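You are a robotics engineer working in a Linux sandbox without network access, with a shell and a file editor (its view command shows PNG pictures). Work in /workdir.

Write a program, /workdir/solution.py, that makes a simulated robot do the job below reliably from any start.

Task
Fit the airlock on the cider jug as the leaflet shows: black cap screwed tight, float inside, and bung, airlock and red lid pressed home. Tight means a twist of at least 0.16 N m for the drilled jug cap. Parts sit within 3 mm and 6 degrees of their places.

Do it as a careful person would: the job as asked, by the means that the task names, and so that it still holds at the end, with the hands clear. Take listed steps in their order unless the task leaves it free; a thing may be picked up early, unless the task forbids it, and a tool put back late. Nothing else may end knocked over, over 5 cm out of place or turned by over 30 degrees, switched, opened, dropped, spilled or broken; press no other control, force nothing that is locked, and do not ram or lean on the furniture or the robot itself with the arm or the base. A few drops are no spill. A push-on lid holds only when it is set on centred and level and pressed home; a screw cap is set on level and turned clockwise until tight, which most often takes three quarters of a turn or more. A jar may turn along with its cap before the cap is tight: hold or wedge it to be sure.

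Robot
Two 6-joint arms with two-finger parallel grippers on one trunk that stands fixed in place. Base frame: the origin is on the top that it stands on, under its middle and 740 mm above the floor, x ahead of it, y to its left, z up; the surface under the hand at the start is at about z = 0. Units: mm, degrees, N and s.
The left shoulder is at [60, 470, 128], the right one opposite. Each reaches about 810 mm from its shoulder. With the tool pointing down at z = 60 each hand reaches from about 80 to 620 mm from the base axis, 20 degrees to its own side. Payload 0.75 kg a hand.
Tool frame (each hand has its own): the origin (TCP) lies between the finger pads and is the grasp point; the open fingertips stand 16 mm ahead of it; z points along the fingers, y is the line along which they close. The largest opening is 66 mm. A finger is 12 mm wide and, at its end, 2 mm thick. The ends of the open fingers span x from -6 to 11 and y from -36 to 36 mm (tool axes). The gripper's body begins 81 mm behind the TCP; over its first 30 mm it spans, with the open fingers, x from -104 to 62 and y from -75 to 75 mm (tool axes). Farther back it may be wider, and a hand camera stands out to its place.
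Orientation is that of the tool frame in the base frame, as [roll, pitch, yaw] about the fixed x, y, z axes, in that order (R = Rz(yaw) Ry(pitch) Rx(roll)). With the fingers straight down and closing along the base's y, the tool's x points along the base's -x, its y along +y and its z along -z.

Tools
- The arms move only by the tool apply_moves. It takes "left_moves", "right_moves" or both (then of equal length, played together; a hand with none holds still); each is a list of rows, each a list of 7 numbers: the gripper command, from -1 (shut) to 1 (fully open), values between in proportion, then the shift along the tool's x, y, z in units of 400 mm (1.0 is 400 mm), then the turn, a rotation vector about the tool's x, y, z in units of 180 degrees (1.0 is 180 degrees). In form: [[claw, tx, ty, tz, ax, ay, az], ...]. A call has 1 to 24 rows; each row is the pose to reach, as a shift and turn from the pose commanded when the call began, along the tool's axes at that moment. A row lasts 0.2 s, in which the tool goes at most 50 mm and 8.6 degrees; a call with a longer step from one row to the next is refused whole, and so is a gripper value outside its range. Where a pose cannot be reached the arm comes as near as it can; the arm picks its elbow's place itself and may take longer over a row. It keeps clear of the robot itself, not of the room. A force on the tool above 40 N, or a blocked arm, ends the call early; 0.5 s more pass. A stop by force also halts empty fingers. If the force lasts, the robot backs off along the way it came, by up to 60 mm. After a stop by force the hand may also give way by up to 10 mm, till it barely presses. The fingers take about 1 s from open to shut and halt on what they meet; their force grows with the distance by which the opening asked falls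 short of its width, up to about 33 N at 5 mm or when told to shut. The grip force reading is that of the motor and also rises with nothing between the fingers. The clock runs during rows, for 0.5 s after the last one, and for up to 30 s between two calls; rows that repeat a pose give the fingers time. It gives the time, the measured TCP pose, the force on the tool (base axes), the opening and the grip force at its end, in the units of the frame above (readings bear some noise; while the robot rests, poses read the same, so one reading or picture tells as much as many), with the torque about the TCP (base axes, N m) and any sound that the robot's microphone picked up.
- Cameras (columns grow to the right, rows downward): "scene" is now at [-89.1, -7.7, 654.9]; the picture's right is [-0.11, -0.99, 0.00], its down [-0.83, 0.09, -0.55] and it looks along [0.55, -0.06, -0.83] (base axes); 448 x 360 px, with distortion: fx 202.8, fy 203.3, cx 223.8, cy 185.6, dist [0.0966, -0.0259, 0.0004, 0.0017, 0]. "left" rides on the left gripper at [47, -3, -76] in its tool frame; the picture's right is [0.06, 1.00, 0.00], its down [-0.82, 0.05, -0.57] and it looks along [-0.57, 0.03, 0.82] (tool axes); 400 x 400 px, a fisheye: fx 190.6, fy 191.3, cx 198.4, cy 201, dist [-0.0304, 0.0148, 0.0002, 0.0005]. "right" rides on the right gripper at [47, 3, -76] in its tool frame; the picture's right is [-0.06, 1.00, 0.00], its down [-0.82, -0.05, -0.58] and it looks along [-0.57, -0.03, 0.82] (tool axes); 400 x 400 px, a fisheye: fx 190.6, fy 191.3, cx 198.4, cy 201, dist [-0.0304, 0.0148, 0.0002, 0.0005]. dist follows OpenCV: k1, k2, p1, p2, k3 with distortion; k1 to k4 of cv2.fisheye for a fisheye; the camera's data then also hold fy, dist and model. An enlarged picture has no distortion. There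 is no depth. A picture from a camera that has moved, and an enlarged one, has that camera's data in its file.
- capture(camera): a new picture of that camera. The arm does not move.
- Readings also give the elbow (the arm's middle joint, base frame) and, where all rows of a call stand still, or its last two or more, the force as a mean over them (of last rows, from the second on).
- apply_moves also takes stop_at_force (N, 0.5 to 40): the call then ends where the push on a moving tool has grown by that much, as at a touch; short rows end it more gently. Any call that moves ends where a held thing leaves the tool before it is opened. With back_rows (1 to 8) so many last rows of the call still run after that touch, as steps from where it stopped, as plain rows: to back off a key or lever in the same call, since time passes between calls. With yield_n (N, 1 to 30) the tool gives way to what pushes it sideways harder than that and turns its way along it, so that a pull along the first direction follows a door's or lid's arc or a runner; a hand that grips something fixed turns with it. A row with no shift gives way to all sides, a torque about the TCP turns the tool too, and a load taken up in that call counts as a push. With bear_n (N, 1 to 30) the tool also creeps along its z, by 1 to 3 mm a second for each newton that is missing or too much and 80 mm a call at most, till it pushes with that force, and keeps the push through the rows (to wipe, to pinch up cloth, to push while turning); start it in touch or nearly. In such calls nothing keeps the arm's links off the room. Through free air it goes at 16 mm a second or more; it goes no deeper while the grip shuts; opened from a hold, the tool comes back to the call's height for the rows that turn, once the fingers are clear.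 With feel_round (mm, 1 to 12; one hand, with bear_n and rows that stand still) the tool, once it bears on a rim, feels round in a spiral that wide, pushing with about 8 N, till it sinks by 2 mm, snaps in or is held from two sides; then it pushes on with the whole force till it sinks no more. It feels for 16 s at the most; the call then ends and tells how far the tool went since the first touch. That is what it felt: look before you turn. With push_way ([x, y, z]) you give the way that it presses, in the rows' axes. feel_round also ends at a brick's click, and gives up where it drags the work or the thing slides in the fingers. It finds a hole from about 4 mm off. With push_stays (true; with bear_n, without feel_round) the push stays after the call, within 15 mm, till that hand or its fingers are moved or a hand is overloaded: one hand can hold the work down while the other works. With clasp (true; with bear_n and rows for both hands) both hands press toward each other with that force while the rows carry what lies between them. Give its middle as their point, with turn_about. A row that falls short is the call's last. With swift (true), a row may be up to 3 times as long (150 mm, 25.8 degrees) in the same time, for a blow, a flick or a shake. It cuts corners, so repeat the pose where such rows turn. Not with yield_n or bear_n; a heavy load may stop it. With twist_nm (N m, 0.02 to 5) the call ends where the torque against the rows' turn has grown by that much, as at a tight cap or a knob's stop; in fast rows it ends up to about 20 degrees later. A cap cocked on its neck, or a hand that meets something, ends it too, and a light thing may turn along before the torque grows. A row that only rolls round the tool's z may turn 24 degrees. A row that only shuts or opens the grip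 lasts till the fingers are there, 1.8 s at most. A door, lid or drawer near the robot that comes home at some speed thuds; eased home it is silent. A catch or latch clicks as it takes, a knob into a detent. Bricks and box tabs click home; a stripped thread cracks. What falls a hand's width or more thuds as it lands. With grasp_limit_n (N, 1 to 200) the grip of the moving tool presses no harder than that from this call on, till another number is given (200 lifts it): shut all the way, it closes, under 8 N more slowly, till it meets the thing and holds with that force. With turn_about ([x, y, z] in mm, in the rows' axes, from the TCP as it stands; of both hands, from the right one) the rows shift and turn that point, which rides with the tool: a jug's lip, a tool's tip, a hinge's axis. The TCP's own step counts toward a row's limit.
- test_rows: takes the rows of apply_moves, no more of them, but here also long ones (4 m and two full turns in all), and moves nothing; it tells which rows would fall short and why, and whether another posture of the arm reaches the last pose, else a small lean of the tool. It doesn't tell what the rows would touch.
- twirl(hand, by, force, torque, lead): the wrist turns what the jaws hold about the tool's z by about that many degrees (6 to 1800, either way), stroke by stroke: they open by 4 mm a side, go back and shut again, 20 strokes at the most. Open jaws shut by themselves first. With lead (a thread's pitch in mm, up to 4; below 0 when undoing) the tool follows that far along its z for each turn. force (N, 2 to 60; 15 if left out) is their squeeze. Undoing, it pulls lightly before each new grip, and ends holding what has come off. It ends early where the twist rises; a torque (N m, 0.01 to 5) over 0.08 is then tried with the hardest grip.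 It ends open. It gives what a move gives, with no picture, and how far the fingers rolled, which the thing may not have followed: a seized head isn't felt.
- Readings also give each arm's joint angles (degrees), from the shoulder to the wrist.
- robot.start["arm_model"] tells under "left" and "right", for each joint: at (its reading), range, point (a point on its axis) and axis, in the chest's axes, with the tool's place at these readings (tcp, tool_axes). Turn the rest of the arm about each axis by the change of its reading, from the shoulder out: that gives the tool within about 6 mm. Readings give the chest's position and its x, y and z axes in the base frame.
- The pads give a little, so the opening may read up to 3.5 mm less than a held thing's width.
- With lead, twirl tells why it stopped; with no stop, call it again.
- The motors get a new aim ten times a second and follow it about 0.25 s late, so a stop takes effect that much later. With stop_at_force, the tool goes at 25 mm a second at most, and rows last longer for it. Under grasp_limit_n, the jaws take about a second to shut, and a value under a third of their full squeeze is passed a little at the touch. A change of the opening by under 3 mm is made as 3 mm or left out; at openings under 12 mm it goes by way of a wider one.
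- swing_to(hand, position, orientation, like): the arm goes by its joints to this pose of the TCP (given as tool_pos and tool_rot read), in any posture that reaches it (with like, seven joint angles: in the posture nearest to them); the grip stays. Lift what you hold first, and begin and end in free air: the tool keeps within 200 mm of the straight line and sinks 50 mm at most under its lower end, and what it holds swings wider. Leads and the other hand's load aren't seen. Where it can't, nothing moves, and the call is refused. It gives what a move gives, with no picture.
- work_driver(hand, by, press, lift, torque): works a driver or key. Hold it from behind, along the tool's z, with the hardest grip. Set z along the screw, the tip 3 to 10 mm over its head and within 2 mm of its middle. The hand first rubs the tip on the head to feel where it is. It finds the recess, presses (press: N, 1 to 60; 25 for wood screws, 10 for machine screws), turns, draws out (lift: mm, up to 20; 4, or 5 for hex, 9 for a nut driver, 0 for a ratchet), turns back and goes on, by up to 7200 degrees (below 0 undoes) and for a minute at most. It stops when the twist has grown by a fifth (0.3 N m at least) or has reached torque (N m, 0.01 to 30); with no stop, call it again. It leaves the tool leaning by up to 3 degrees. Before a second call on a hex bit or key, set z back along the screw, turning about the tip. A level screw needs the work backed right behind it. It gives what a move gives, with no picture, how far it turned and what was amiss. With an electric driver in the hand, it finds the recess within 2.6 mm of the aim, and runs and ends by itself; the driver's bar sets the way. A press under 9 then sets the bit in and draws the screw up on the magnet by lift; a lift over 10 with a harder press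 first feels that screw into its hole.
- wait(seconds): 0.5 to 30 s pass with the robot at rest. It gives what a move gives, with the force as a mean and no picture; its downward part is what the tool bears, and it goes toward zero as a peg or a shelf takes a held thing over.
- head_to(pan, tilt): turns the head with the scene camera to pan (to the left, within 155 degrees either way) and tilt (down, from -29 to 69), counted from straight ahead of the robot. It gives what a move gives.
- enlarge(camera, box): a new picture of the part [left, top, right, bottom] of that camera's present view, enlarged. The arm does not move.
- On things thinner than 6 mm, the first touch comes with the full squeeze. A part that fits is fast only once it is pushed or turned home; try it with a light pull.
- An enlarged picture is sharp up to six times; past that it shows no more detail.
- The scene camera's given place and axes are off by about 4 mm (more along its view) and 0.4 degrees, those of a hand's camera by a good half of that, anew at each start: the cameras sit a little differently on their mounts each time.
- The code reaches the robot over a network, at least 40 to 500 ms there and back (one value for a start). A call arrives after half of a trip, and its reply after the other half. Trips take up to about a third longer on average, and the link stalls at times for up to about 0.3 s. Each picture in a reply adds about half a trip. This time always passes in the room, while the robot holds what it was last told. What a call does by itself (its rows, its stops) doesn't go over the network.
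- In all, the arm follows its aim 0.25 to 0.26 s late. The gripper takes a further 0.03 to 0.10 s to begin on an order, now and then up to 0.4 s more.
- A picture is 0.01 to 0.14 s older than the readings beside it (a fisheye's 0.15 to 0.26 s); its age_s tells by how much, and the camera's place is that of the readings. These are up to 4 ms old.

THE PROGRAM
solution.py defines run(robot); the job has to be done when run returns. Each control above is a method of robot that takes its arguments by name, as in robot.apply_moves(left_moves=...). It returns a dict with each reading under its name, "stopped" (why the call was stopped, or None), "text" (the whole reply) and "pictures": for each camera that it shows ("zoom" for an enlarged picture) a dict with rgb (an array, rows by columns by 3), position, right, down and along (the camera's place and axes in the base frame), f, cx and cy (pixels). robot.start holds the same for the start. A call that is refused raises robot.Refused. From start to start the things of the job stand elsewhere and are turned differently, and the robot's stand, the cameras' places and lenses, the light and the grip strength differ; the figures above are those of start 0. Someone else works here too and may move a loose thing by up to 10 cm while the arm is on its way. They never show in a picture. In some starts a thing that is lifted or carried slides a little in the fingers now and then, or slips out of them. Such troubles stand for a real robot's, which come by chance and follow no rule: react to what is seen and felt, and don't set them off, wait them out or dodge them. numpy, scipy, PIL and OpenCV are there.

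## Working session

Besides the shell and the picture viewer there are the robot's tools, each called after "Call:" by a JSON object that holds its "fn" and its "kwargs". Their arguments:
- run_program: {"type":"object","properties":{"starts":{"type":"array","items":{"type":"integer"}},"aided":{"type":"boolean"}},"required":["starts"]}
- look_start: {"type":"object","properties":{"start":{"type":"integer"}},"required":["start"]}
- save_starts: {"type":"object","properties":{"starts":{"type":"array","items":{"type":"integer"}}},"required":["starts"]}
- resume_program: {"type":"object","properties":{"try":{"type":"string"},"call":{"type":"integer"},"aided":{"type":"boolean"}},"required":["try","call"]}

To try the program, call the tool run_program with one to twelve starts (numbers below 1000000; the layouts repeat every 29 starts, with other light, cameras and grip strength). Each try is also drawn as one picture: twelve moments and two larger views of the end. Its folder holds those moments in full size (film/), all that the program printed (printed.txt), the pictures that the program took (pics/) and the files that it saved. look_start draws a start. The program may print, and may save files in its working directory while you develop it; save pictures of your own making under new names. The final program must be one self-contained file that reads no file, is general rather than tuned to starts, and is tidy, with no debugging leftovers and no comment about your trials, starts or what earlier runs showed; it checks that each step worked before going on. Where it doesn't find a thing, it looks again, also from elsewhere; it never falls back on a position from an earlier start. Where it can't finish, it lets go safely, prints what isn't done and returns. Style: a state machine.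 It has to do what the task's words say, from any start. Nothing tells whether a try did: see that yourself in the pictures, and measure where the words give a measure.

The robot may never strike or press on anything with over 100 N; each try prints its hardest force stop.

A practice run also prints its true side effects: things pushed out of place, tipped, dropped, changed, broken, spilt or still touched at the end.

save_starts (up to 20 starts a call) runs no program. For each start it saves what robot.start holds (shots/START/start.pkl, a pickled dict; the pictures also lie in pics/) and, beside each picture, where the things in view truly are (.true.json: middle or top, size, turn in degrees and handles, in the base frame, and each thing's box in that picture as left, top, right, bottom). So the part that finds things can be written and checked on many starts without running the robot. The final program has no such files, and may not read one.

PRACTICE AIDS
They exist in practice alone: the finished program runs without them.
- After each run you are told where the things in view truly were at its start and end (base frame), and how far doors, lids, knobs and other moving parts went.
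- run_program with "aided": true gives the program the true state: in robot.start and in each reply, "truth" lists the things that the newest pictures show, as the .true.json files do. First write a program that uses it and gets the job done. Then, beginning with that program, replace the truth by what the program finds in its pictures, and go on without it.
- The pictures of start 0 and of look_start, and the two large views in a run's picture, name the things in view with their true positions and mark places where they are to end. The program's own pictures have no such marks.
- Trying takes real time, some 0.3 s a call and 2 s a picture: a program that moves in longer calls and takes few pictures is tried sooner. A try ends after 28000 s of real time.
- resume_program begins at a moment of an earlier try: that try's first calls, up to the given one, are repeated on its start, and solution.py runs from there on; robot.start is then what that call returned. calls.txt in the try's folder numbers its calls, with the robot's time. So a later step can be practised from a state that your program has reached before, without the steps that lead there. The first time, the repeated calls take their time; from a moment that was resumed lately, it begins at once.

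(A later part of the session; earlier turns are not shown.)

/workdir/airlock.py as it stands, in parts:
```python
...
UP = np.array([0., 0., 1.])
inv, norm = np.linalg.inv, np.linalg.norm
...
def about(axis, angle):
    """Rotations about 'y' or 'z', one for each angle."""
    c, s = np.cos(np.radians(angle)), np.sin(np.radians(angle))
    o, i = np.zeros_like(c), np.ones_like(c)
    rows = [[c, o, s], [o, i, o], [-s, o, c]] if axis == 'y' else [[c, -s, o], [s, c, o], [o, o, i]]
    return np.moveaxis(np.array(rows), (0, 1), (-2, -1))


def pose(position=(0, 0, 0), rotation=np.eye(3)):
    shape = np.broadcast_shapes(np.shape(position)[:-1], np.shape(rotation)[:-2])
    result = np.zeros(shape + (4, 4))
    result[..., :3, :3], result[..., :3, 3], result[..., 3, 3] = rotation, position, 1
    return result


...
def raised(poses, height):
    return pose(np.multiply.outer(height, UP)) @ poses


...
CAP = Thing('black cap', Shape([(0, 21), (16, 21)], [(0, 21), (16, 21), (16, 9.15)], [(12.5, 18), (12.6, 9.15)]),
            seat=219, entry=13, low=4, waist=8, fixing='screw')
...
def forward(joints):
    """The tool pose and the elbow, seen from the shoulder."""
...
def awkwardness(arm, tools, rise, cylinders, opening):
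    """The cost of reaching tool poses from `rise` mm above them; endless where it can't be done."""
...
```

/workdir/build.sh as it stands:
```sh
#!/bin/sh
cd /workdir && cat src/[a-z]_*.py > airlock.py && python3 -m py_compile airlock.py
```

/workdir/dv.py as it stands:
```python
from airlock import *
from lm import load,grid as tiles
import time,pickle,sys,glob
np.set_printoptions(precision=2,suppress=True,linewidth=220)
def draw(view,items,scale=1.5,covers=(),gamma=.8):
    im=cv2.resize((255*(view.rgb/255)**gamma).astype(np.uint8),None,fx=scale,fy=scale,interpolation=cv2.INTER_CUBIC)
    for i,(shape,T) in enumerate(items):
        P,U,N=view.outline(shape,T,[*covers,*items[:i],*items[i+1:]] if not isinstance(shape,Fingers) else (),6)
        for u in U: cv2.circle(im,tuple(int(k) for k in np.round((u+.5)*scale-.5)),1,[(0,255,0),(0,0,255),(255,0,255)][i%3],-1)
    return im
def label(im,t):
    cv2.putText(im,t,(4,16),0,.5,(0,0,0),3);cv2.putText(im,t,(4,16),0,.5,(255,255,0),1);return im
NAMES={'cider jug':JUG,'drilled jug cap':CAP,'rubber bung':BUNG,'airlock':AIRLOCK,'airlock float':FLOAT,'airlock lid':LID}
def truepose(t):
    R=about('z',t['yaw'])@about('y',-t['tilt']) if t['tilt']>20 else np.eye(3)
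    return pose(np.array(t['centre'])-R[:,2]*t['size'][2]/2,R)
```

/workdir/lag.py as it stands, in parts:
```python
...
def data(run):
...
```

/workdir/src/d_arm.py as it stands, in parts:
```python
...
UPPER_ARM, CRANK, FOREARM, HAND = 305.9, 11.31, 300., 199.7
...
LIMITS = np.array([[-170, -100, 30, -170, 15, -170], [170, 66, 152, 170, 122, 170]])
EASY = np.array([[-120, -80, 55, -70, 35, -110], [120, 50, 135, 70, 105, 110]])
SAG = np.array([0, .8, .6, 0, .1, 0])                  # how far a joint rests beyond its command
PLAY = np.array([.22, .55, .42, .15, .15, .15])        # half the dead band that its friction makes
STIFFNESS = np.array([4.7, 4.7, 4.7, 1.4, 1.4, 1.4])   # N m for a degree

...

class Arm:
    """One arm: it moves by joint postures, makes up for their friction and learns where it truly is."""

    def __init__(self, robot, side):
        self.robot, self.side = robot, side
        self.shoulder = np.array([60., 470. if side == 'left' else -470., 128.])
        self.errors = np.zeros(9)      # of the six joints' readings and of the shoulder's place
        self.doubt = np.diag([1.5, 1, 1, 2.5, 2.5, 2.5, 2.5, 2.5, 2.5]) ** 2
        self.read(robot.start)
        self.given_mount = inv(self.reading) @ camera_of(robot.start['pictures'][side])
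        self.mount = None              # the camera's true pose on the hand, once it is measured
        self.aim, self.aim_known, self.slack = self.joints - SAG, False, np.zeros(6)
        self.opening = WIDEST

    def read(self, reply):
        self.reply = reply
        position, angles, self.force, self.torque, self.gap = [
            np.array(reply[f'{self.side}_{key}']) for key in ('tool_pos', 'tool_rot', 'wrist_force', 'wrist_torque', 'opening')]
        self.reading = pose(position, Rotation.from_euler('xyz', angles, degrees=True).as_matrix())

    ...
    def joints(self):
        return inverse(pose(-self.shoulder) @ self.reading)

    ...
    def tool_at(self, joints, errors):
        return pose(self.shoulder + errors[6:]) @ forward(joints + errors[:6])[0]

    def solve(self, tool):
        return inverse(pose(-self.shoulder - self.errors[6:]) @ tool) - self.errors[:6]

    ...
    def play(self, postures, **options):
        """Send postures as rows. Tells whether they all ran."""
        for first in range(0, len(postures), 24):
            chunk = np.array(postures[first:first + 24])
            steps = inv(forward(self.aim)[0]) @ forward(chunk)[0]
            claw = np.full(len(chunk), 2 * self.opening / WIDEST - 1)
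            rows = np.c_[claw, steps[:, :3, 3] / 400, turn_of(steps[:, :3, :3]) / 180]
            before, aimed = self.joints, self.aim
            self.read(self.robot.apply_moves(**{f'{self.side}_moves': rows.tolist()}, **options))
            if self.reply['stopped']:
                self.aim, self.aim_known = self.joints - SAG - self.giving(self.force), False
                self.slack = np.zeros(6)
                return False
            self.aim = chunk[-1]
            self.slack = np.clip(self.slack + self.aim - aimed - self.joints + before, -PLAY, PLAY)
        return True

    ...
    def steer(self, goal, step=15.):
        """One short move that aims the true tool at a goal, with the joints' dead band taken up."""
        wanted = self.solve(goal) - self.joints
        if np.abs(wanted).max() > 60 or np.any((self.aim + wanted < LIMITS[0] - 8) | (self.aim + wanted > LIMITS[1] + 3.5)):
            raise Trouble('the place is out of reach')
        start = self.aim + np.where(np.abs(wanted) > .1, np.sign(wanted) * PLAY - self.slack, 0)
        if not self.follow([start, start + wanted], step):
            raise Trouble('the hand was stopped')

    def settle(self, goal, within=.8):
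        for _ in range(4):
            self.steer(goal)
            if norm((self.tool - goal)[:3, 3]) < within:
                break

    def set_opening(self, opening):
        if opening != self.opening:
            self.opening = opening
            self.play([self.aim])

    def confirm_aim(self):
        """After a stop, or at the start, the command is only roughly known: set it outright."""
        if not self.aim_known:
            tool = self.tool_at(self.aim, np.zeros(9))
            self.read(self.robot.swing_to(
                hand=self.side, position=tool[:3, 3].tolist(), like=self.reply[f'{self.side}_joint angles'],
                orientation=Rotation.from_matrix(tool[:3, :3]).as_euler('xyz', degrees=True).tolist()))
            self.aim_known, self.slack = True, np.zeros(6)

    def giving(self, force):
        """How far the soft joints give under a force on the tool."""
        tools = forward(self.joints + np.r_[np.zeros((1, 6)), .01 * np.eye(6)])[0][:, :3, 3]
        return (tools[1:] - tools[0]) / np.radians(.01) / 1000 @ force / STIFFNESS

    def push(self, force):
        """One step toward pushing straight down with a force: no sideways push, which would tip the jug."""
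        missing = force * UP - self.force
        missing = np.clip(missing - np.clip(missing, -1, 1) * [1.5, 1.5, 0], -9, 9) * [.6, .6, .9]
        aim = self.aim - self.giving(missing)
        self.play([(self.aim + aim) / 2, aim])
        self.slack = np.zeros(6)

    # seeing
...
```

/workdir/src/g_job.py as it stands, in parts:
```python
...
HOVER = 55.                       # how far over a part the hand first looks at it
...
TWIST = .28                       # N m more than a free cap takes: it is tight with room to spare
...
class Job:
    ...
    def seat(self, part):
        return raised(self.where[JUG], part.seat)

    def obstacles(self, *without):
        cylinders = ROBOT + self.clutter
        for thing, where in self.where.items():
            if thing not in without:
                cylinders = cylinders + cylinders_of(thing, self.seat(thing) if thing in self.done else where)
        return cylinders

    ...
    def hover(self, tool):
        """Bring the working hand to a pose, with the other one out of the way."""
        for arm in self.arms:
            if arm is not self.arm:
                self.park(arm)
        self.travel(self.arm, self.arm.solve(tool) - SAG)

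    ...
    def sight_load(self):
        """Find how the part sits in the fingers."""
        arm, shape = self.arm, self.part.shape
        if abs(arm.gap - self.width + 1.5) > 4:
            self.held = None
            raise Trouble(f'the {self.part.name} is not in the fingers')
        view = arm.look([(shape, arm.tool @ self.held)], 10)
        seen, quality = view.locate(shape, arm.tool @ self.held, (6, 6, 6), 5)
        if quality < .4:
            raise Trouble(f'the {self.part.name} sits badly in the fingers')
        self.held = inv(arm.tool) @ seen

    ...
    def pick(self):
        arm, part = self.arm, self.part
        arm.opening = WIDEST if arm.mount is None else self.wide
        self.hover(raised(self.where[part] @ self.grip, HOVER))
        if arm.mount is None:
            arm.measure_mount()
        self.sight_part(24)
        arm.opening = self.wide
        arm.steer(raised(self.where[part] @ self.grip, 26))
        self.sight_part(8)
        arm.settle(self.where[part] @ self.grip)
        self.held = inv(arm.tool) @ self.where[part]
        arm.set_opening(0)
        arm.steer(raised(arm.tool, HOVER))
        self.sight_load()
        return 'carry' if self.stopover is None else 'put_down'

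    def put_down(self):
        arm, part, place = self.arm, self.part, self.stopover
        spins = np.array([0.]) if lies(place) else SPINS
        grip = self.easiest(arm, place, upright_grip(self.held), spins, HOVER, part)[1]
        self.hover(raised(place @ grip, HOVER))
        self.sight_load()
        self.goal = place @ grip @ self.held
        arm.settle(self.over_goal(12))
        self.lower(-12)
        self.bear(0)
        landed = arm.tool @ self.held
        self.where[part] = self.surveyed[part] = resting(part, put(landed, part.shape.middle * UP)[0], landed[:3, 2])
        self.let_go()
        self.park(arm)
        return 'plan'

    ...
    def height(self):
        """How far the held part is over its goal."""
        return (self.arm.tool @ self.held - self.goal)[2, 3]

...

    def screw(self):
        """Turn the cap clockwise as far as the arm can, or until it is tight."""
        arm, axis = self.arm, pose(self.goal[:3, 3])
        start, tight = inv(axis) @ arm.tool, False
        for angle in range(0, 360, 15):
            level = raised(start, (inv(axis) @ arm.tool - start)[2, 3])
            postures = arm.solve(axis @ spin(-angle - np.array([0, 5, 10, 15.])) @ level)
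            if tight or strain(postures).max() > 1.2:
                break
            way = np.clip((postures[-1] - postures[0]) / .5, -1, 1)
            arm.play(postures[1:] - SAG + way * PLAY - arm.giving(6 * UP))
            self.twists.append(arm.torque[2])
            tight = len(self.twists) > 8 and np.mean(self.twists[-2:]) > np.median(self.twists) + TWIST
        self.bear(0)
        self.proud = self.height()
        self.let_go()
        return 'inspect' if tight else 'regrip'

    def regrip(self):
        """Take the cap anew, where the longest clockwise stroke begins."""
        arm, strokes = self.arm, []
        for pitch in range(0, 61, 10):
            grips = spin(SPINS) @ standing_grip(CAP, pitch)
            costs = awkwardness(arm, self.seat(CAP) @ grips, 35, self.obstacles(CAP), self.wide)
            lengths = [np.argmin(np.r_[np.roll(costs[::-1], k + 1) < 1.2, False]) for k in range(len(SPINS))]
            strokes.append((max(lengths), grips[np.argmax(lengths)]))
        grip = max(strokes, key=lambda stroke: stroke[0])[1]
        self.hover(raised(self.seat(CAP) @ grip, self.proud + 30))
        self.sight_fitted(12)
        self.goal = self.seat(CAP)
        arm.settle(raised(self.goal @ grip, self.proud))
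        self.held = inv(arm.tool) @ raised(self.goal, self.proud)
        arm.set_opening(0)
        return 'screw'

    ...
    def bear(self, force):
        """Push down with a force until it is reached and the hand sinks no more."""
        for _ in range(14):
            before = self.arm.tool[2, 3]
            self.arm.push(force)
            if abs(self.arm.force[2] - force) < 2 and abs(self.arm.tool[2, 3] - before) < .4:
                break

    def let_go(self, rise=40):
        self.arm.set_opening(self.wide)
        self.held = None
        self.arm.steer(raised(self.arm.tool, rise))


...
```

View /workdir/pics/m.png

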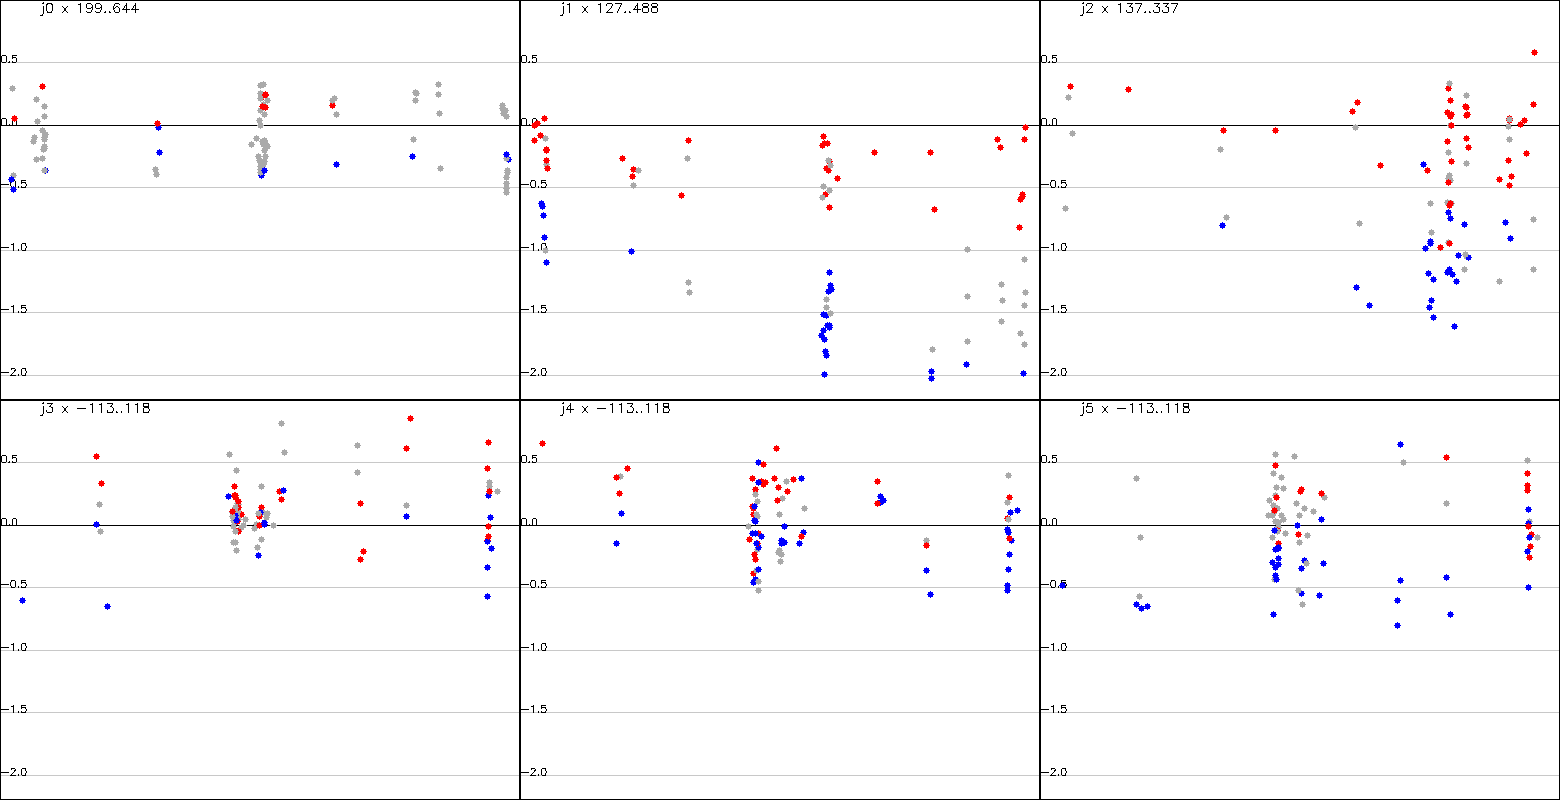

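```bash
cd /workdir; cat > lag3.py <<'E'
from lag import *
rows=[]
for r in sys.argv[1:]:
    D=data(r);last={}
    for d in D:
        n,s,q,lag,rl,F,gap,cmd=d
        if s in last and (gap>45 or n<34) and np.abs(cmd).max()<3.5 and np.abs(cmd).max()>.01: rows.append((r,q,lag,q-last[s][2],cmd,last[s][3]))
        last[s]=d
q,lag,dq,cmd,lag0=[np.array([x[k] for x in rows]) for k in (1,2,3,4,5)]
T,E=forward(q);W=T[:,:3,3]-T[:,:3,2]*HAND;rad=np.c_[np.cos(np.radians(q[:,0])),np.sin(np.radians(q[:,0]))]
e=(E[:,:2]*rad).sum(1);w=(W[:,:2]*rad).sum(1);t=(T[:,:2,3]*rad).sum(1)
l2,l3=.3*e+.4*w+.3*t,.6*(w-e)+.4*(t-e);z=0*e
mid=np.c_[z-.05,-.25-.0019*l2,-.05-.0019*l3,z,z,z];half=np.c_[z+.3,.2+.0015*l2,.2+.0015*l3,z+.2,z+.2,z+.2]
ims=[]
for j in range(6):
    x=(lag0+cmd-mid)[:,j];x=np.sign(x)*(np.abs(x)-half[:,j]+.8)*(np.abs(x)>0);y=dq[:,j]
    im=np.full((440,520,3),255,np.uint8);P=lambda a,b:(int(260+a*110),int(220-b*110))
    for v in np.arange(-2,2.1,.5): cv2.line(im,P(v,-2),P(v,2),(220,220,220));cv2.line(im,P(-2.5,v),P(2.5,v),(220,220,220))
    cv2.polylines(im,[np.array([P(-2.5,-1.7),P(-.8,0),P(.8,0),P(2.5,1.7)])],False,(0,0,0))
    for a,b,r in zip(x,y,rows): cv2.circle(im,P(a,b),3,[(255,0,0),(0,0,255),(0,160,0),(200,0,200),(0,170,170)][sys.argv[1:].index(r[0])%5],-1)
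    ims.append(label(im,f'j{j}'))
tiles(ims,3)
E
python3 lag3.py runs/011_start8 runs/012_start{8,1,3,25}
```

```text
(no output)
```

View /workdir/pics/m.png

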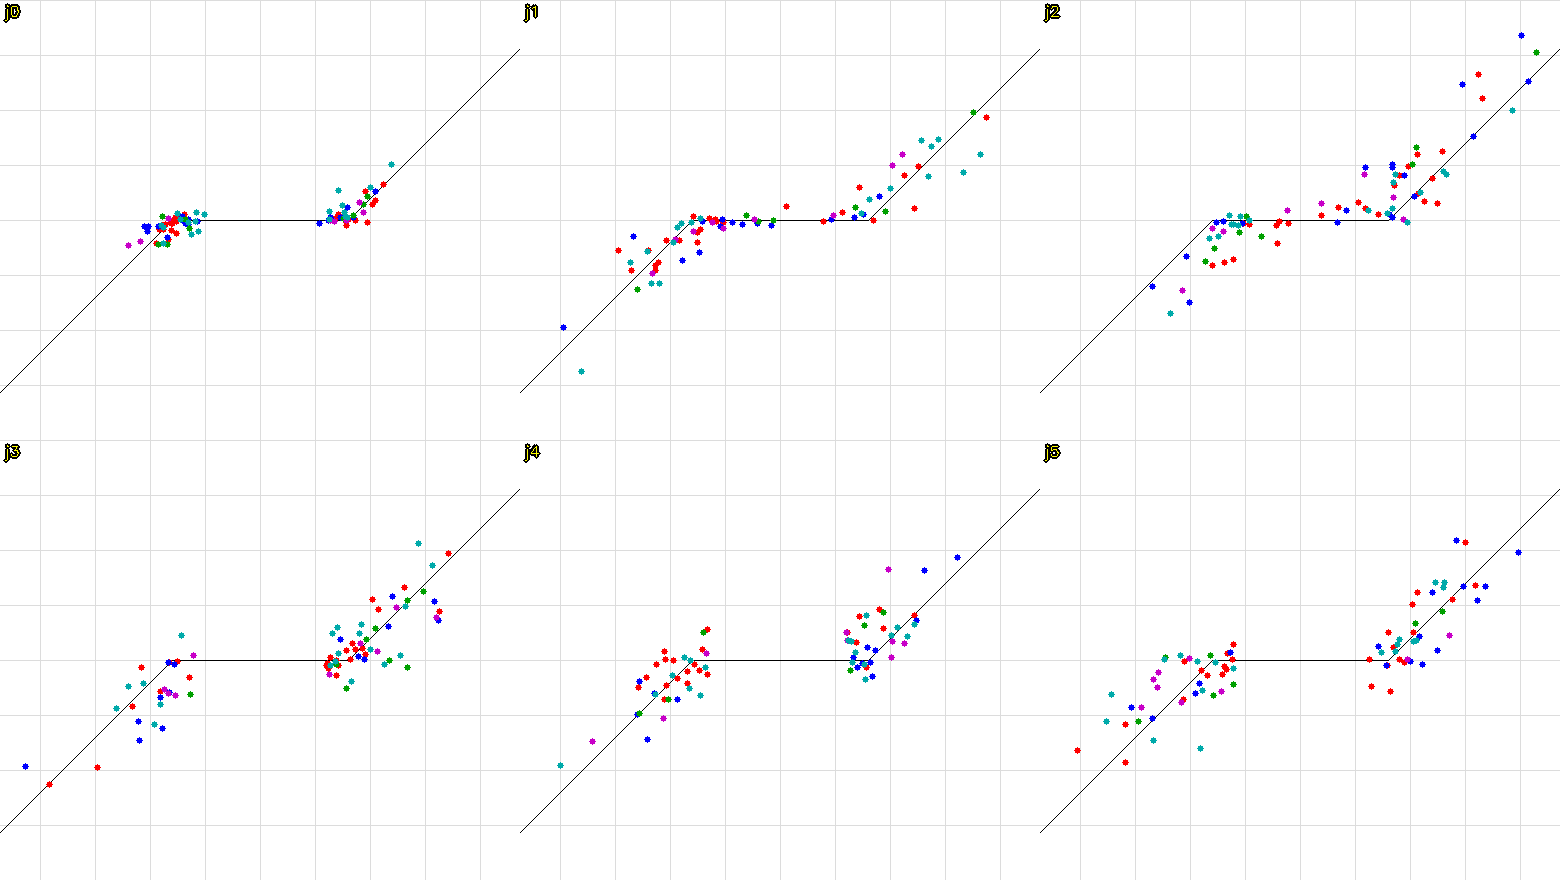

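```bash
cd /workdir; python3 - <<'E'
s=open('src/d_arm.py').read()
s=s.replace('''SAG = np.array([0, .8, .6, 0, .1, 0])                  # how far a joint rests beyond its command
PLAY = np.array([.22, .55, .42, .15, .15, .15])        # half the dead band that its friction makes
''','')
s=s.replace('''class Arm:
''','''def command_for(joints, way=0):
    """The command at which the joints rest at a posture, or (way 1 or -1) just begin to move on from it.

    The lifting joints sag, and their friction makes a dead band; both grow with the reach.
    """
    lift, bend, roll, pitch = np.radians(joints[1:5])
    hand = HAND * (np.sin(lift + bend) * np.cos(pitch) + np.cos(lift + bend) * np.sin(pitch) * np.cos(roll))
    forearm, upper_arm = FOREARM * np.sin(lift + bend), UPPER_ARM * np.sin(lift + np.radians(CRANK))
    lever = np.array([0, upper_arm + .7 * forearm + .3 * hand, forearm + .4 * hand, 0, 0, 0])
    sag, band = [.05, .25, .05, 0, 0, 0] + .0019 * lever, [.27, .13, .03, .15, .15, .15] + .00145 * np.abs(lever)
    return joints - sag + way * band


class Arm:
''')
s=s.replace("self.aim, self.aim_known, self.slack = self.joints - SAG, False, np.zeros(6)","self.aim, self.aim_known = command_for(self.joints), False")
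s=s.replace("            before, aimed = self.joints, self.aim\n","")
s=s.replace('''                self.aim, self.aim_known = self.joints - SAG - self.giving(self.force), False
                self.slack = np.zeros(6)
''','''                self.aim, self.aim_known = command_for(self.joints) - self.giving(self.force), False
''')
s=s.replace("            self.slack = np.clip(self.slack + self.aim - aimed - self.joints + before, -PLAY, PLAY)\n","")
s=s.replace("        start = self.aim + np.where(np.abs(wanted) > .1, np.sign(wanted) * PLAY - self.slack, 0)\n",
"""        way = np.sign(wanted) * (np.abs(wanted) > .08)
        start = self.aim + way * np.maximum(way * (command_for(self.joints, way) - self.aim), 0)
""")
s=s.replace("self.aim_known, self.slack = True, np.zeros(6)","self.aim_known = True")
s=s.replace("        self.play([(self.aim + aim) / 2, aim])\n        self.slack = np.zeros(6)\n","        self.play([(self.aim + aim) / 2, aim])\n")
s=s.replace('''    def set_opening(''','''    def rise(self, height):
        """Go straight up, or as nearly so as the joints' ranges let."""
        goal = self.solve(raised(self.tool, height))
        self.steer(self.tool_at(goal.clip(LIMITS[0] - 5, LIMITS[1] + 2), self.errors))

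    def set_opening(''')
s=s.replace("np.any((self.aim + wanted < LIMITS[0] - 8) | (self.aim + wanted > LIMITS[1] + 3.5))","np.any(np.abs(self.joints + wanted - LIMITS.mean(0)) > np.ptp(LIMITS, axis=0) / 2 + 6)")
open('src/d_arm.py','w').write(s)
s=open('src/g_job.py').read()
s=s.replace("self.arm.solve(tool) - SAG","command_for(self.arm.solve(tool))")
s=s.replace("abs(arm.gap - self.width + 1.5) > 4","not .6 * self.width < arm.gap < self.width + 3")
s=s.replace("arm.steer(raised(arm.tool, HOVER))","arm.rise(HOVER)").replace("self.arm.steer(raised(self.arm.tool, rise))","self.arm.rise(rise)")
a=s.index("    def screw(self):");b=s.index("        self.bear(0)\n        self.proud = self.height()\n        self.let_go()\n        return 'inspect' if tight")
s=s[:a]+'''    def screw(self):
        """Turn the cap clockwise as far as the arm can, or until it is tight."""
        arm, tight = self.arm, False
        for angle in range(0, 360, 15):
            caps = pose((arm.tool @ self.held)[:3, 3], about('z', -angle - np.array([0, 5, 10, 15.])) @ self.goal[:3, :3])
            tools = caps @ inv(self.held)
            postures = arm.solve(tools)
            if tight or not np.isfinite(awkwardness(arm, tools[-1:], 25, self.obstacles(CAP), self.wide)[0]):
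                break
            way = np.clip((postures[-1] - postures[0]) / .5, -1, 1)
            arm.play([command_for(posture, way) - arm.giving(5 * UP) for posture in postures[1:]])
            self.twists.append(arm.torque[2])
            tight = len(self.twists) > 8 and np.mean(self.twists[-2:]) > np.median(self.twists) + TWIST
'''+s[b:]
s=s.replace("np.roll(costs[::-1], k + 1) < 1.2, False]","np.roll(costs[::-1], k + 1) < 2.2, False]")
s=s.replace('''        self.goal = self.seat(CAP)
        arm.settle(raised(self.goal @ grip, self.proud))
''','''        self.goal = self.seat(CAP)
        arm.settle(raised(self.goal @ grip, self.proud))
''')
s=s.replace("def let_go(self, rise=40):","def let_go(self, rise=30):")
open('src/g_job.py','w').write(s)
E
./build.sh; grep -n "SAG\|PLAY\|slack" src/*.py; sed -i 's/< 1.2, False/< 2.2, False/' t2.py; python3 t2.py | cut -c1-40
```

```text
src/c_vision.py:110:            for slack in (3, 2, 1, 1, 1, 1):
src/c_vision.py:111:                weight = sure / 4 / (1 + ((offset - slope @ change) / (.7 * width * slack)) ** 2) ** 2
0 l  1.1 p40  l340@0 r0@0 | l  0.7 p40  
1 l  1.1 p35  l340@0 r0@0 | l  0.7 p40  
2 l  1.1 p40  l330@0 r160@40 | l  0.8 p4
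3 l  1.4 p40  l130@60 r110@60 | l  0.8 p
4 r  1.0 p40  l0@0 r190@40 | l  inf p35 
5 r  1.1 p40  l100@60 r340@0 | l  0.9 p5
6 l  1.3 p35  l330@0 r100@60 | l  0.9 p3
7 l  1.5 p35  l310@0 r100@60 | l  1.3 p4
8 r  1.1 p35  l60@60 r340@0 | r  0.7 p40
9 l  1.4 p35  l180@50 r160@50 | l  0.7 p
10 l  1.1 p35  l340@0 r80@60 | l  0.7 p4
11 l  1.1 p40  l150@50 r100@60 | l  0.8 
12 l  1.6 p45  l100@60 r150@50 | r  0.7 
13 l  1.2 p35  l340@0 r60@60 | l  0.8 p3
14 l  1.1 p35  l330@0 r90@60 | l  0.8 p3
15 r  1.0 p40  l340@0 r120@50 | l  0.8 p
16 l  1.6 p40  l310@0 r130@60 | l  0.9 p
17 l  1.1 p35  l340@0 r80@60 | l  0.8 p3
18 l  1.1 p40  l130@60 r180@20 | r  0.7 
19 r  1.1 p35  l140@50 r170@40 | l  0.8 
20 r  1.1 p40  l340@0 r140@50 | l  0.8 p
21 l  1.1 p40  l170@30 r110@60 | l  0.9 
22 l  1.2 p35  l340@0 r100@60 | l  1.0 p
23 r  1.1 p40  l0@0 r340@0 | r  0.7 p40 
24 l  1.1 p40  l340@0 r160@20 | l  1.0 p
25 l  1.1 p35  l340@0 r0@0 | l  0.7 p40 
26 l  1.1 p40  l80@40 r340@0 | r  0.8 p3
27 l  1.1 p40  l150@50 r170@50 | r  0.7 
28 r  1.1 p40  l170@50 r180@40 | l  0.8 
```

Call:
{"fn": "run_program", "kwargs": {"starts": [8,1,3,25], "aided": true}}

```text
start 8: the program ran to its end; ended at 430 s after 316 calls; force stops 0; side effects: none; picture: runs/013_start8/film.png
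truly, at the start (base frame, mm): cider jug middle [356.0, -164.0, 116.0], turned 41.0 degrees; airlock float middle [127.0, -96.0, 18.0], turned 36.0 degrees; drilled jug cap middle [262.0, 139.0, 8.0], turned -102.0 degrees; rubber bung middle [84.0, 175.0, 13.0], turned 103.0 degrees; airlock middle [168.0, 50.0, 18.0], turned -134.0 degrees; airlock lid middle [90.0, -228.0, 7.0], turned -49.0 degrees; airlock block middle [200.0, -70.0, 13.0], turned -90.0 degrees
truly, at the end (base frame, mm): cider jug middle [318.0, -108.0, 116.0], turned 36.0 degrees; airlock float middle [316.0, -110.0, 301.0], turned 75.0 degrees; drilled jug cap middle [318.0, -108.0, 227.0], turned -112.0 degrees; rubber bung middle [318.0, -108.0, 238.0], turned 105.0 degrees; airlock middle [318.0, -108.0, 282.0], turned 119.0 degrees; airlock lid middle [318.0, -108.0, 326.0], turned 15.0 degrees
  bear32   r c297 t405 gap 40.9 F [ 2.2  3.  32.2] T [ 0.05 -0.17  0.08] q [ 52.  -4.  81.   4.  70. -10.] off [ 0.2 -0.6 -1.7]
  bear32   r c298 t406 gap 40.8 F [-1.4 -2.4 26.6] T [ 0.44 -0.45  0.02] q [ 52.  -4.  81.   4.  70. -10.] off [ 0.2 -0.6 -2.2]
  bear32   r c299 t408 gap 40.8 F [ 0.  -1.1 30.3] T [ 0.53 -0.52  0.02] q [ 52.  -4.  81.   4.  70. -10.] off [ 0.  -1.  -3.2]
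  bear32   r c300 t409 gap 40.8 F [-0.8 -0.2 31.7] T [ 0.51 -0.54  0.  ] q [ 52.  -4.  81.   4.  70. -10.] off [-0.2 -1.  -3.5]
  bear0    r c301 t410 gap 39.7 F [-3.5 -4.  17.5] T [ 0.32 -0.32 -0.01] q [ 52.  -3.  82.   4.  71. -10.] off [ -1.1  -1.8 -14.6]
  bear0    r c302 t411 gap 39.7 F [-2.8 -3.2 10.9] T [ 0.28 -0.28  0.01] q [ 52.  -3.  82.   4.  71. -10.] off [ -1.1  -1.8 -14.7]
  bear0    r c303 t412 gap 39.7 F [-1.6 -2.   5.4] T [ 0.24 -0.04  0.01] q [ 52.  -3.  82.   4.  71. -10.] off [ -1.   -1.8 -14.7]
  bear0    r c304 t414 gap 39.7 F [-3.  -2.3  2.5] T [ 0.18 -0.12 -0.01] q [ 52.  -3.  82.   4.  71. -10.] off [ -1.2  -1.7 -14.7]
  bear0    r c305 t415 gap 39.7 F [ 1.1 -1.1  2.2] T [0.09 0.01 0.05] q [ 52.  -3.  82.   4.  71. -10.] off [ -0.9  -1.6 -14.7]
  bear0    r c306 t416 gap 39.7 F [1.4 1.4 2.4] T [-0.07 -0.08  0.04] q [ 52.  -3.  82.   4.  71. -10.] off [ -1.   -1.6 -14.8]
  bear0    r c307 t417 gap 39.7 F [4.3 4.  4.1] T [-0.19  0.16  0.08] q [ 52.  -3.  82.   4.  71. -10.] off [ -1.   -1.6 -14.8]
  bear0    r c308 t418 gap 39.7 F [-1.9 -4.4 -7.7] T [ 0.12 -0.03  0.02] q [ 52.  -3.  82.   4.  71. -10.] off [ -1.   -1.5 -14.7]
  bear0    r c309 t419 gap 39.7 F [1.5 2.8 5.3] T [-0.22  0.09 -0.06] q [ 52.  -3.  82.   4.  71. -10.] off [ -0.9  -1.5 -14.8]
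  bear0    r c310 t420 gap 39.7 F [-3.8 -5.1 -7.3] T [0.11 0.04 0.04] q [ 52.  -3.  82.   4.  71. -10.] off [ -0.8  -1.5 -14.7]
  bear0    r c311 t422 gap 39.7 F [0.2 2.  0.1] T [ 0.15 -0.17  0.  ] q [ 52.  -3.  82.   4.  71. -10.] off [ -1.1  -1.9 -14.7]
> inspect  r c313 t424 gap 61.7 F [-3.6 -6.  -5.7] T [ 0.1  -0.04  0.09] q [ 52.  -2.  74.   4.  78. -10.]
   felt proud -3.5465908689871526 twists []
   truth fitted [('er jug', [318.0, -108.0, 116.0], 36.0, 0), ('ck lid', [318.0, -108.0, 326.0], 15.0, 0)]
   fit#40 red lid q=0.88 shift [-0.1  0.6  3.5] tilt [-0.   1.6 -0. ]
   seen proud -0.07726358583266801
> plan     r c315 t424 gap 61.7 F [-3.6 -6.  -5.7] T [ 0.1  -0.04  0.09] q [52. -2. 74.  4. 78. -9.]
> finish   r c315 t424 gap 61.7 F [-3.6 -6.  -5.7] T [ 0.1  -0.04  0.09] q [52. -2. 74.  4. 78. -9.]

start 1: the program ran to its end; ended at 197 s after 146 calls; force stops 0; side effects: al bung is still touched; picture: runs/013_start1/film.png
truly, at the start (base frame, mm): cider jug middle [323.0, 226.0, 116.0], turned -66.0 degrees; airlock float middle [349.0, -230.0, 18.0], turned 119.0 degrees; drilled jug cap middle [332.0, -29.0, 8.0], turned -14.0 degrees; rubber bung middle [129.0, -106.0, 13.0], turned -95.0 degrees; airlock middle [243.0, -36.0, 18.0], turned -72.0 degrees; airlock lid middle [293.0, -358.0, 7.0], turned -168.0 degrees; leaflet middle [554.0, 332.0, 133.0], turned -83.0 degrees; airlock block middle [200.0, -220.0, 13.0], turned -90.0 degrees; scrumpy bottle middle [640.0, -550.0, 125.0], turned -76.0 degrees; scrumpy bottle middle [620.0, -650.0, 125.0], turned -101.0 degrees
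truly, at the end (base frame, mm): cider jug middle [323.0, 226.0, 116.0], turned -66.0 degrees; airlock float middle [349.0, -230.0, 18.0], turned 119.0 degrees; drilled jug cap middle [323.0, 226.0, 227.0], turned -150.0 degrees; rubber bung middle [130.0, -109.0, 67.0], turned -84.0 degrees; airlock middle [243.0, -36.0, 18.0], turned -72.0 degrees; airlock lid middle [293.0, -358.0, 7.0], turned -168.0 degrees; airlock block middle [200.0, -220.0, 13.0], turned -90.0 degrees
0. ] tilt [ 0.3  0.  -0. ]
> screw    l c60 t73 gap 41.4 F [-0.4  0.8  0.4] T [-0.03 -0.01  0.04] q [ -43.   -1.   87.   -0.   93. -162.] off [-0.2 -1.   6.2]
  bear0    l c83 t102 gap 41.0 F [0.2 0.5 3.1] T [-0.24  0.06  0.1 ] q [-42.  -1.  87.  -1.  93. 168.] off [-0.   0.   2.4]
  bear0    l c84 t103 gap 41.0 F [ 2.  -1.2  2.3] T [-0.18  0.2  -0.12] q [-42.  -1.  87.  -1.  93. 168.] off [-0.   0.   2.4]
  bear0    l c85 t104 gap 41.0 F [0.  0.8 0.8] T [-0.29  0.14 -0.08] q [-42.  -1.  87.  -1.  93. 168.] off [-0.   0.   2.5]
> regrip   l c87 t107 gap 61.9 F [-5.1  5.5 -5.8] T [-0.12 -0.08 -0.08] q [-42.  -0.  81.  -1.  99. 168.]
   fit#8 black cap q=0.91 shift [-0.3  0.2 -0.5] tilt [ 0.4 -0.1 -0. ]
> screw    l c93 t122 gap 41.0 F [ 5.5 -4.9  4.5] T [0.14 0.04 0.05] q [ -42.   -1.   88.   -1.   92. -162.] off [-0.5 -0.1  1.8]
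  bear0    l c116 t151 gap 40.7 F [-1.4  0.5  1.9] T [-0.2  -0.02  0.13] q [-43.  -1.  89.  -0.  92. 167.] off [-0.5  0.4 -2.1]
> regrip   l c118 t153 gap 61.6 F [-6.   5.2 -5.4] T [-0.02 -0.13  0.06] q [-43.  -0.  82.  -0.  98. 167.]
   fit#9 black cap q=0.88 shift [ 0.1 -0.   0.2] tilt [ 0.3 -0.2 -0. ]
> screw    l c126 t171 gap 40.3 F [ 7.4 -6.5  5.1] T [ 0.13  0.11 -0.02] q [ -43.   -1.   88.   -1.   92. -162.] off [-0.3 -0.5 -2.1]
  bear0    l c130 t176 gap 40.3 F [-3.6  3.8  0.2] T [-0.09 -0.15  0.47] q [ -43.   -1.   88.   -0.   92. -118.] off [-1.3 -0.6 -2.6]
> inspect  l c132 t178 gap 62.3 F [-6.   5.6 -5.6] T [-0.05 -0.11  0.06] q [ -42.   -0.   82.   -1.   97. -117.]
   felt proud -2.636622108524733 twists [0.13 0.17 0.12 0.11 0.12 0.13 0.11 0.12 0.15 0.12 0.14 0.13 0.12 0.12 0.14 0.13 0.13 0.12 0.13 0.13 0.14 0.12 0.14 0.1  0.16 0.15 0.14 0.13 0.12 0.1  0.11 0.11 0.15 0.11 0.13 0.15 0.12 0.12 0.1  0.1  0.14 0.13 0.16
 0.14 0.12 0.13 0.12 0.34 0.62]
   truth fitted [('er jug', [323.0, 226.0, 116.0], -66.0, 0), ('ug cap', [323.0, 226.0, 227.0], -150.0, 0)]
   fit#10 black cap q=0.92 shift [-1.  -0.3  0.3] tilt [ 0.4 -0.1 -0. ]
   seen proud -2.3681172637350016
> plan     l c134 t178 gap 62.3 F [-6.   5.6 -5.6] T [-0.05 -0.11  0.06] q [ -42.   -0.   82.   -1.   97. -117.]
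> pick     l c134 t178 gap 62.3 F [-6.   5.6 -5.6] T [-0.05 -0.11  0.06] q [ -42.   -0.   82.   -1.   97. -117.]
   fit#11 bung q=0.86 shift [-1.   1.   0.2] tilt [ 0.1  0.1 -0. ]
   fit#12 bung q=0.85 shift [-0.2 -0.1 -0.6] tilt [ 0.5 -0.  -0. ]
   fit#13 bung q=0.31 shift [-3.7 -0.1 -1.4] tilt [ 0.6 -0.9  0. ]
TROUBLE the bung sits badly in the fingers

start 3: the program ran to its end; ended at 201 s after 169 calls; force stops 0; side effects: al bung is still touched; picture: runs/013_start3/film.png
truly, at the start (base frame, mm): cider jug middle [460.0, 28.0, 116.0], turned -165.0 degrees; airlock float middle [198.0, 63.0, 18.0], turned -62.0 degrees; drilled jug cap middle [272.0, 374.0, 8.0], turned -114.0 degrees; rubber bung middle [160.0, 127.0, 13.0], turned 56.0 degrees; airlock middle [142.0, -1.0, 18.0], turned 180.0 degrees; airlock lid middle [415.0, -277.0, 7.0], turned -111.0 degrees; leaflet middle [603.0, 442.0, 133.0], turned -98.0 degrees; scrumpy bottle middle [670.0, -550.0, 125.0], turned -101.0 degrees
truly, at the end (base frame, mm): cider jug middle [466.0, 33.0, 116.0], turned -172.0 degrees; airlock float middle [198.0, 63.0, 18.0], turned -62.0 degrees; drilled jug cap middle [466.0, 33.0, 227.0], turned 118.0 degrees; rubber bung middle [160.0, 126.0, 67.0], turned 39.0 degrees; airlock middle [142.0, -1.0, 18.0], turned 180.0 degrees; airlock lid middle [415.0, -277.0, 7.0], turned -111.0 degrees; airlock block middle [250.0, -120.0, 13.0], turned -90.0 degrees
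] q [-31.  41.  44. -56.  85.  81.] off [-3.  -4.3  4.3]
> regrip   l c104 t118 gap 62.1 F [-13.7   8.7  -5.6] T [-0.15 -0.05 -0.05] q [-31.  44.  35. -55.  90.  74.]
   fit#10 black cap q=0.86 shift [ 0.2  0.3 -2.2] tilt [ 0.2  0.4 -0. ]
> screw    l c111 t129 gap 41.2 F [ 0.7 -2.4  0.3] T [-0.1  -0.19 -0.09] q [-65.  36.  52.  61.  79. -81.] off [0.1 0.6 2.6]
  bear0    l c120 t139 gap 40.3 F [-8.6  3.4  0.2] T [-0.14 -0.46  0.17] q [-31.  41.  43. -56.  86.  80.] off [-2.1 -3.4  7.6]
> regrip   l c122 t142 gap 62.3 F [-2.1  1.4  0.1] T [-0.09  0.   -0.16] q [-31.  44.  33. -55.  91.  73.]
   fit#11 black cap q=0.87 shift [-0.4 -0.6 -7.5] tilt [ 0.3  0.4 -0. ]
> screw    l c129 t153 gap 40.3 F [  5.5 -11.2   0.3] T [ 0.12 -0.12  0.15] q [-65.  36.  54.  61.  79. -81.] off [-0.7  0.9  0.8]
  bear0    l c138 t164 gap 40.3 F [-6.3  4.   0.5] T [-0.1   0.01  0.02] q [-31.  41.  45. -56.  85.  81.] off [-2.9 -2.3  6.3]
> regrip   l c140 t166 gap 62.3 F [-14.    8.7  -5.2] T [-0.16 -0.07  0.  ] q [-31.  43.  36. -54.  89.  75.]
   fit#12 black cap q=0.84 shift [ 0.2  0.2 -6.5] tilt [ 0.3  0.6 -0. ]
> screw    l c147 t178 gap 40.3 F [  5.3 -11.3   2.5] T [-0.04 -0.05  0.18] q [-65.  36.  53.  62.  79. -82.] off [0.4 1.4 0.3]
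  bear0    l c156 t188 gap 40.3 F [-6.9  3.1  1.1] T [-0.34 -0.12  0.3 ] q [-30.  42.  43. -56.  86.  79.] off [2.2 0.7 5.9]
> inspect  l c158 t190 gap 62.3 F [-14.4   8.3  -5.9] T [-0.15 -0.04 -0.03] q [-30.  44.  33. -55.  91.  73.]
   felt proud 5.903803553299184 twists [ 0.18  0.15  0.18  0.21  0.11  0.13  0.13  0.08  0.11  0.12  0.14  0.07  0.11  0.09  0.12  0.    0.15  0.15  0.14  0.    0.12  0.1   0.12  0.04  0.14  0.11  0.18  0.09  0.16  0.16  0.13 -0.04  0.1   0.15  0.13  0.07
  0.12  0.1   0.12  0.06  0.15  0.11  0.13  0.08  0.13  0.14  0.13  0.07  0.14  0.21  0.38  0.6 ]
   truth fitted [('er jug', [466.0, 33.0, 116.0], -172.0, 0), ('ug cap', [466.0, 33.0, 227.0], 118.0, 0)]
   fit#13 black cap q=0.87 shift [ 3.   0.4 -0.9] tilt [ 1.   0.4 -0. ]
   seen proud 5.020551701299524
> plan     l c160 t190 gap 62.3 F [-14.4   8.3  -5.9] T [-0.15 -0.04 -0.03] q [-30.  44.  32. -55.  91.  73.]
> pick     l c160 t190 gap 62.3 F [-14.4   8.3  -5.9] T [-0.15 -0.04 -0.03] q [-30.  44.  32. -55.  91.  73.]
   fit#14 bung q=0.80 shift [0.7 0.3 0.2] tilt [ 0.6  0.1 -0. ]
   fit#15 bung q=0.75 shift [ 1.7 -3.1  1.8] tilt [ 1.1  0.3 -0. ]
   fit#16 bung q=0.33 shift [ 3.1 -1.5  2.2] tilt [ 0.3  0.8 -0. ]
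TROUBLE the bung sits badly in the fingers

start 25: the program ran to its end; ended at 164 s after 133 calls; force stops 0; side effects: al bung is still touched; picture: runs/013_start25/film.png
truly, at the start (base frame, mm): cider jug middle [246.0, 326.0, 116.0], turned 127.0 degrees; airlock float middle [47.0, -95.0, 18.0], turned 84.0 degrees; drilled jug cap middle [200.0, 142.0, 8.0], turned -102.0 degrees; rubber bung middle [321.0, 36.0, 13.0], turned 63.0 degrees; airlock middle [277.0, -355.0, 18.0], turned -80.0 degrees; airlock lid middle [114.0, -299.0, 7.0], turned -121.0 degrees; leaflet middle [557.0, 361.0, 133.0], turned -91.0 degrees; scrumpy bottle middle [590.0, -500.0, 125.0], turned -76.0 degrees; scrumpy bottle middle [570.0, -600.0, 125.0], turned -101.0 degrees
truly, at the end (base frame, mm): cider jug middle [246.0, 327.0, 116.0], turned 113.0 degrees; airlock float middle [47.0, -95.0, 18.0], turned 84.0 degrees; drilled jug cap middle [246.0, 327.0, 227.0], turned -155.0 degrees; rubber bung middle [320.0, 38.0, 64.0], turned 59.0 degrees; airlock middle [277.0, -355.0, 18.0], turned -80.0 degrees; airlock lid middle [114.0, -299.0, 7.0], turned -121.0 degrees; airlock block middle [150.0, -170.0, 13.0], turned -90.0 degrees; leaflet middle [557.0, 361.0, 133.0], turned -91.0 degrees; scrumpy bottle middle [570.0, -600.0, 125.0], turned -101.0 degrees
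t27 gap 41.0 F [-1.7 -2.2 -0.9] T [-0.01 -0.07  0.1 ] q [-19. -43. 122. -25.  74.  42.] off [-1.3 -2.2 43.4]
   fit#4 black cap q=0.95 shift [-0.   0.1  0. ] tilt [-0. -0.  0.]
   fit#5 neck q=0.68 shift [-1.   1.3 -0.2] tilt [-0.4  0.4 -0. ]
   fit#6 neck q=0.73 shift [ 0.6 -0.7  1.7] tilt [ 0.3  1.  -0. ]
> screw    l c45 t44 gap 41.0 F [-5.5  8.1 12.2] T [ 0.01  0.43 -0.22] q [-17. -45. 130. -27.  68.  46.] off [ 0.1 -0.8  8.1]
  bear0    l c54 t55 gap 40.8 F [-4.4  2.8 -1.8] T [-0.75 -0.24  0.05] q [-24.  -5.  99. -19. 116. 153.] off [ 0.4 -1.4  6.1]
> regrip   l c56 t58 gap 61.8 F [-1.5 -0.2 -4. ] T [-0.03 -0.16  0.01] q [-24.  -5.  94. -19. 122. 151.]
   fit#7 black cap q=0.76 shift [ 1.4 -1.2  1.2] tilt [-0.   0.9 -0. ]
> screw    l c64 t74 gap 41.5 F [-2.8  2.2 -0.2] T [-0.15 -0.1  -0.03] q [ -37.  -24.  110.   -3.   93. -167.] off [-0.4 -2.5  7.4]
  bear0    l c87 t101 gap 41.5 F [ 1.1 -1.3 -0.1] T [-0.41  0.14  0.13] q [-37. -24. 111.  -3.  93. 163.] off [ 0.9 -1.3  3.9]
> regrip   l c89 t103 gap 62.5 F [-3.4  2.7 -4.1] T [-0.08 -0.05  0.06] q [-37. -24. 105.  -3.  98. 163.]
   fit#8 black cap q=0.87 shift [-0.1  0.7 -0.8] tilt [ 0.  -0.1 -0. ]
> screw    l c96 t119 gap 41.5 F [-7.9  1.2 -0.3] T [ 0.03 -0.34  0.03] q [ -37.  -24.  111.   -3.   93. -167.] off [-1.5 -1.7  3. ]
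  bear0    l c117 t144 gap 40.2 F [ 0.2 -1.2 -0.1] T [-0.19 -0.15  0.42] q [-37. -25. 112.  -3.  92. 132.] off [ 0.2 -0.3 -0. ]
> inspect  l c119 t147 gap 62.2 F [-4.2  2.3 -5.2] T [ 0.01 -0.13  0.07] q [-37. -24. 106.  -3.  97. 133.]
   felt proud -0.04710063787459262 twists [0.19 0.2  0.21 0.19 0.15 0.18 0.1  0.16 0.1  0.16 0.13 0.15 0.12 0.1  0.14 0.13 0.11 0.15 0.12 0.09 0.13 0.13 0.13 0.11 0.17 0.17 0.15 0.11 0.1  0.12 0.12 0.11 0.13 0.12 0.15 0.15 0.14 0.19 0.14 0.12 0.11 0.13 0.12
 0.1  0.13 0.13 0.19 0.42 0.27 0.57]
   truth fitted [('er jug', [246.0, 327.0, 116.0], 113.0, 0), ('ug cap', [246.0, 327.0, 227.0], -155.0, 0)]
   fit#9 black cap q=0.90 shift [0.1 1.3 0.3] tilt [-0.1 -0.1 -0. ]
   seen proud 0.2919007142203611
> plan     l c121 t147 gap 62.2 F [-4.2  2.3 -5.2] T [ 0.01 -0.13  0.07] q [-37. -24. 106.  -3.  97. 133.]
> pick     l c121 t147 gap 62.2 F [-4.2  2.3 -5.2] T [ 0.01 -0.13  0.07] q [-37. -24. 106.  -3.  97. 133.]
   fit#10 bung q=0.88 shift [ 0.  -0.8 -1.2] tilt [ 0.1  0.2 -0. ]
   fit#11 bung q=0.80 shift [-0.3  1.2  0. ] tilt [-0.1 -0.  -0. ]
   fit#12 bung q=0.38 shift [2.  2.8 0.7] tilt [-0.3 -1.5 -0. ]
TROUBLE the bung sits badly in the fingers
```

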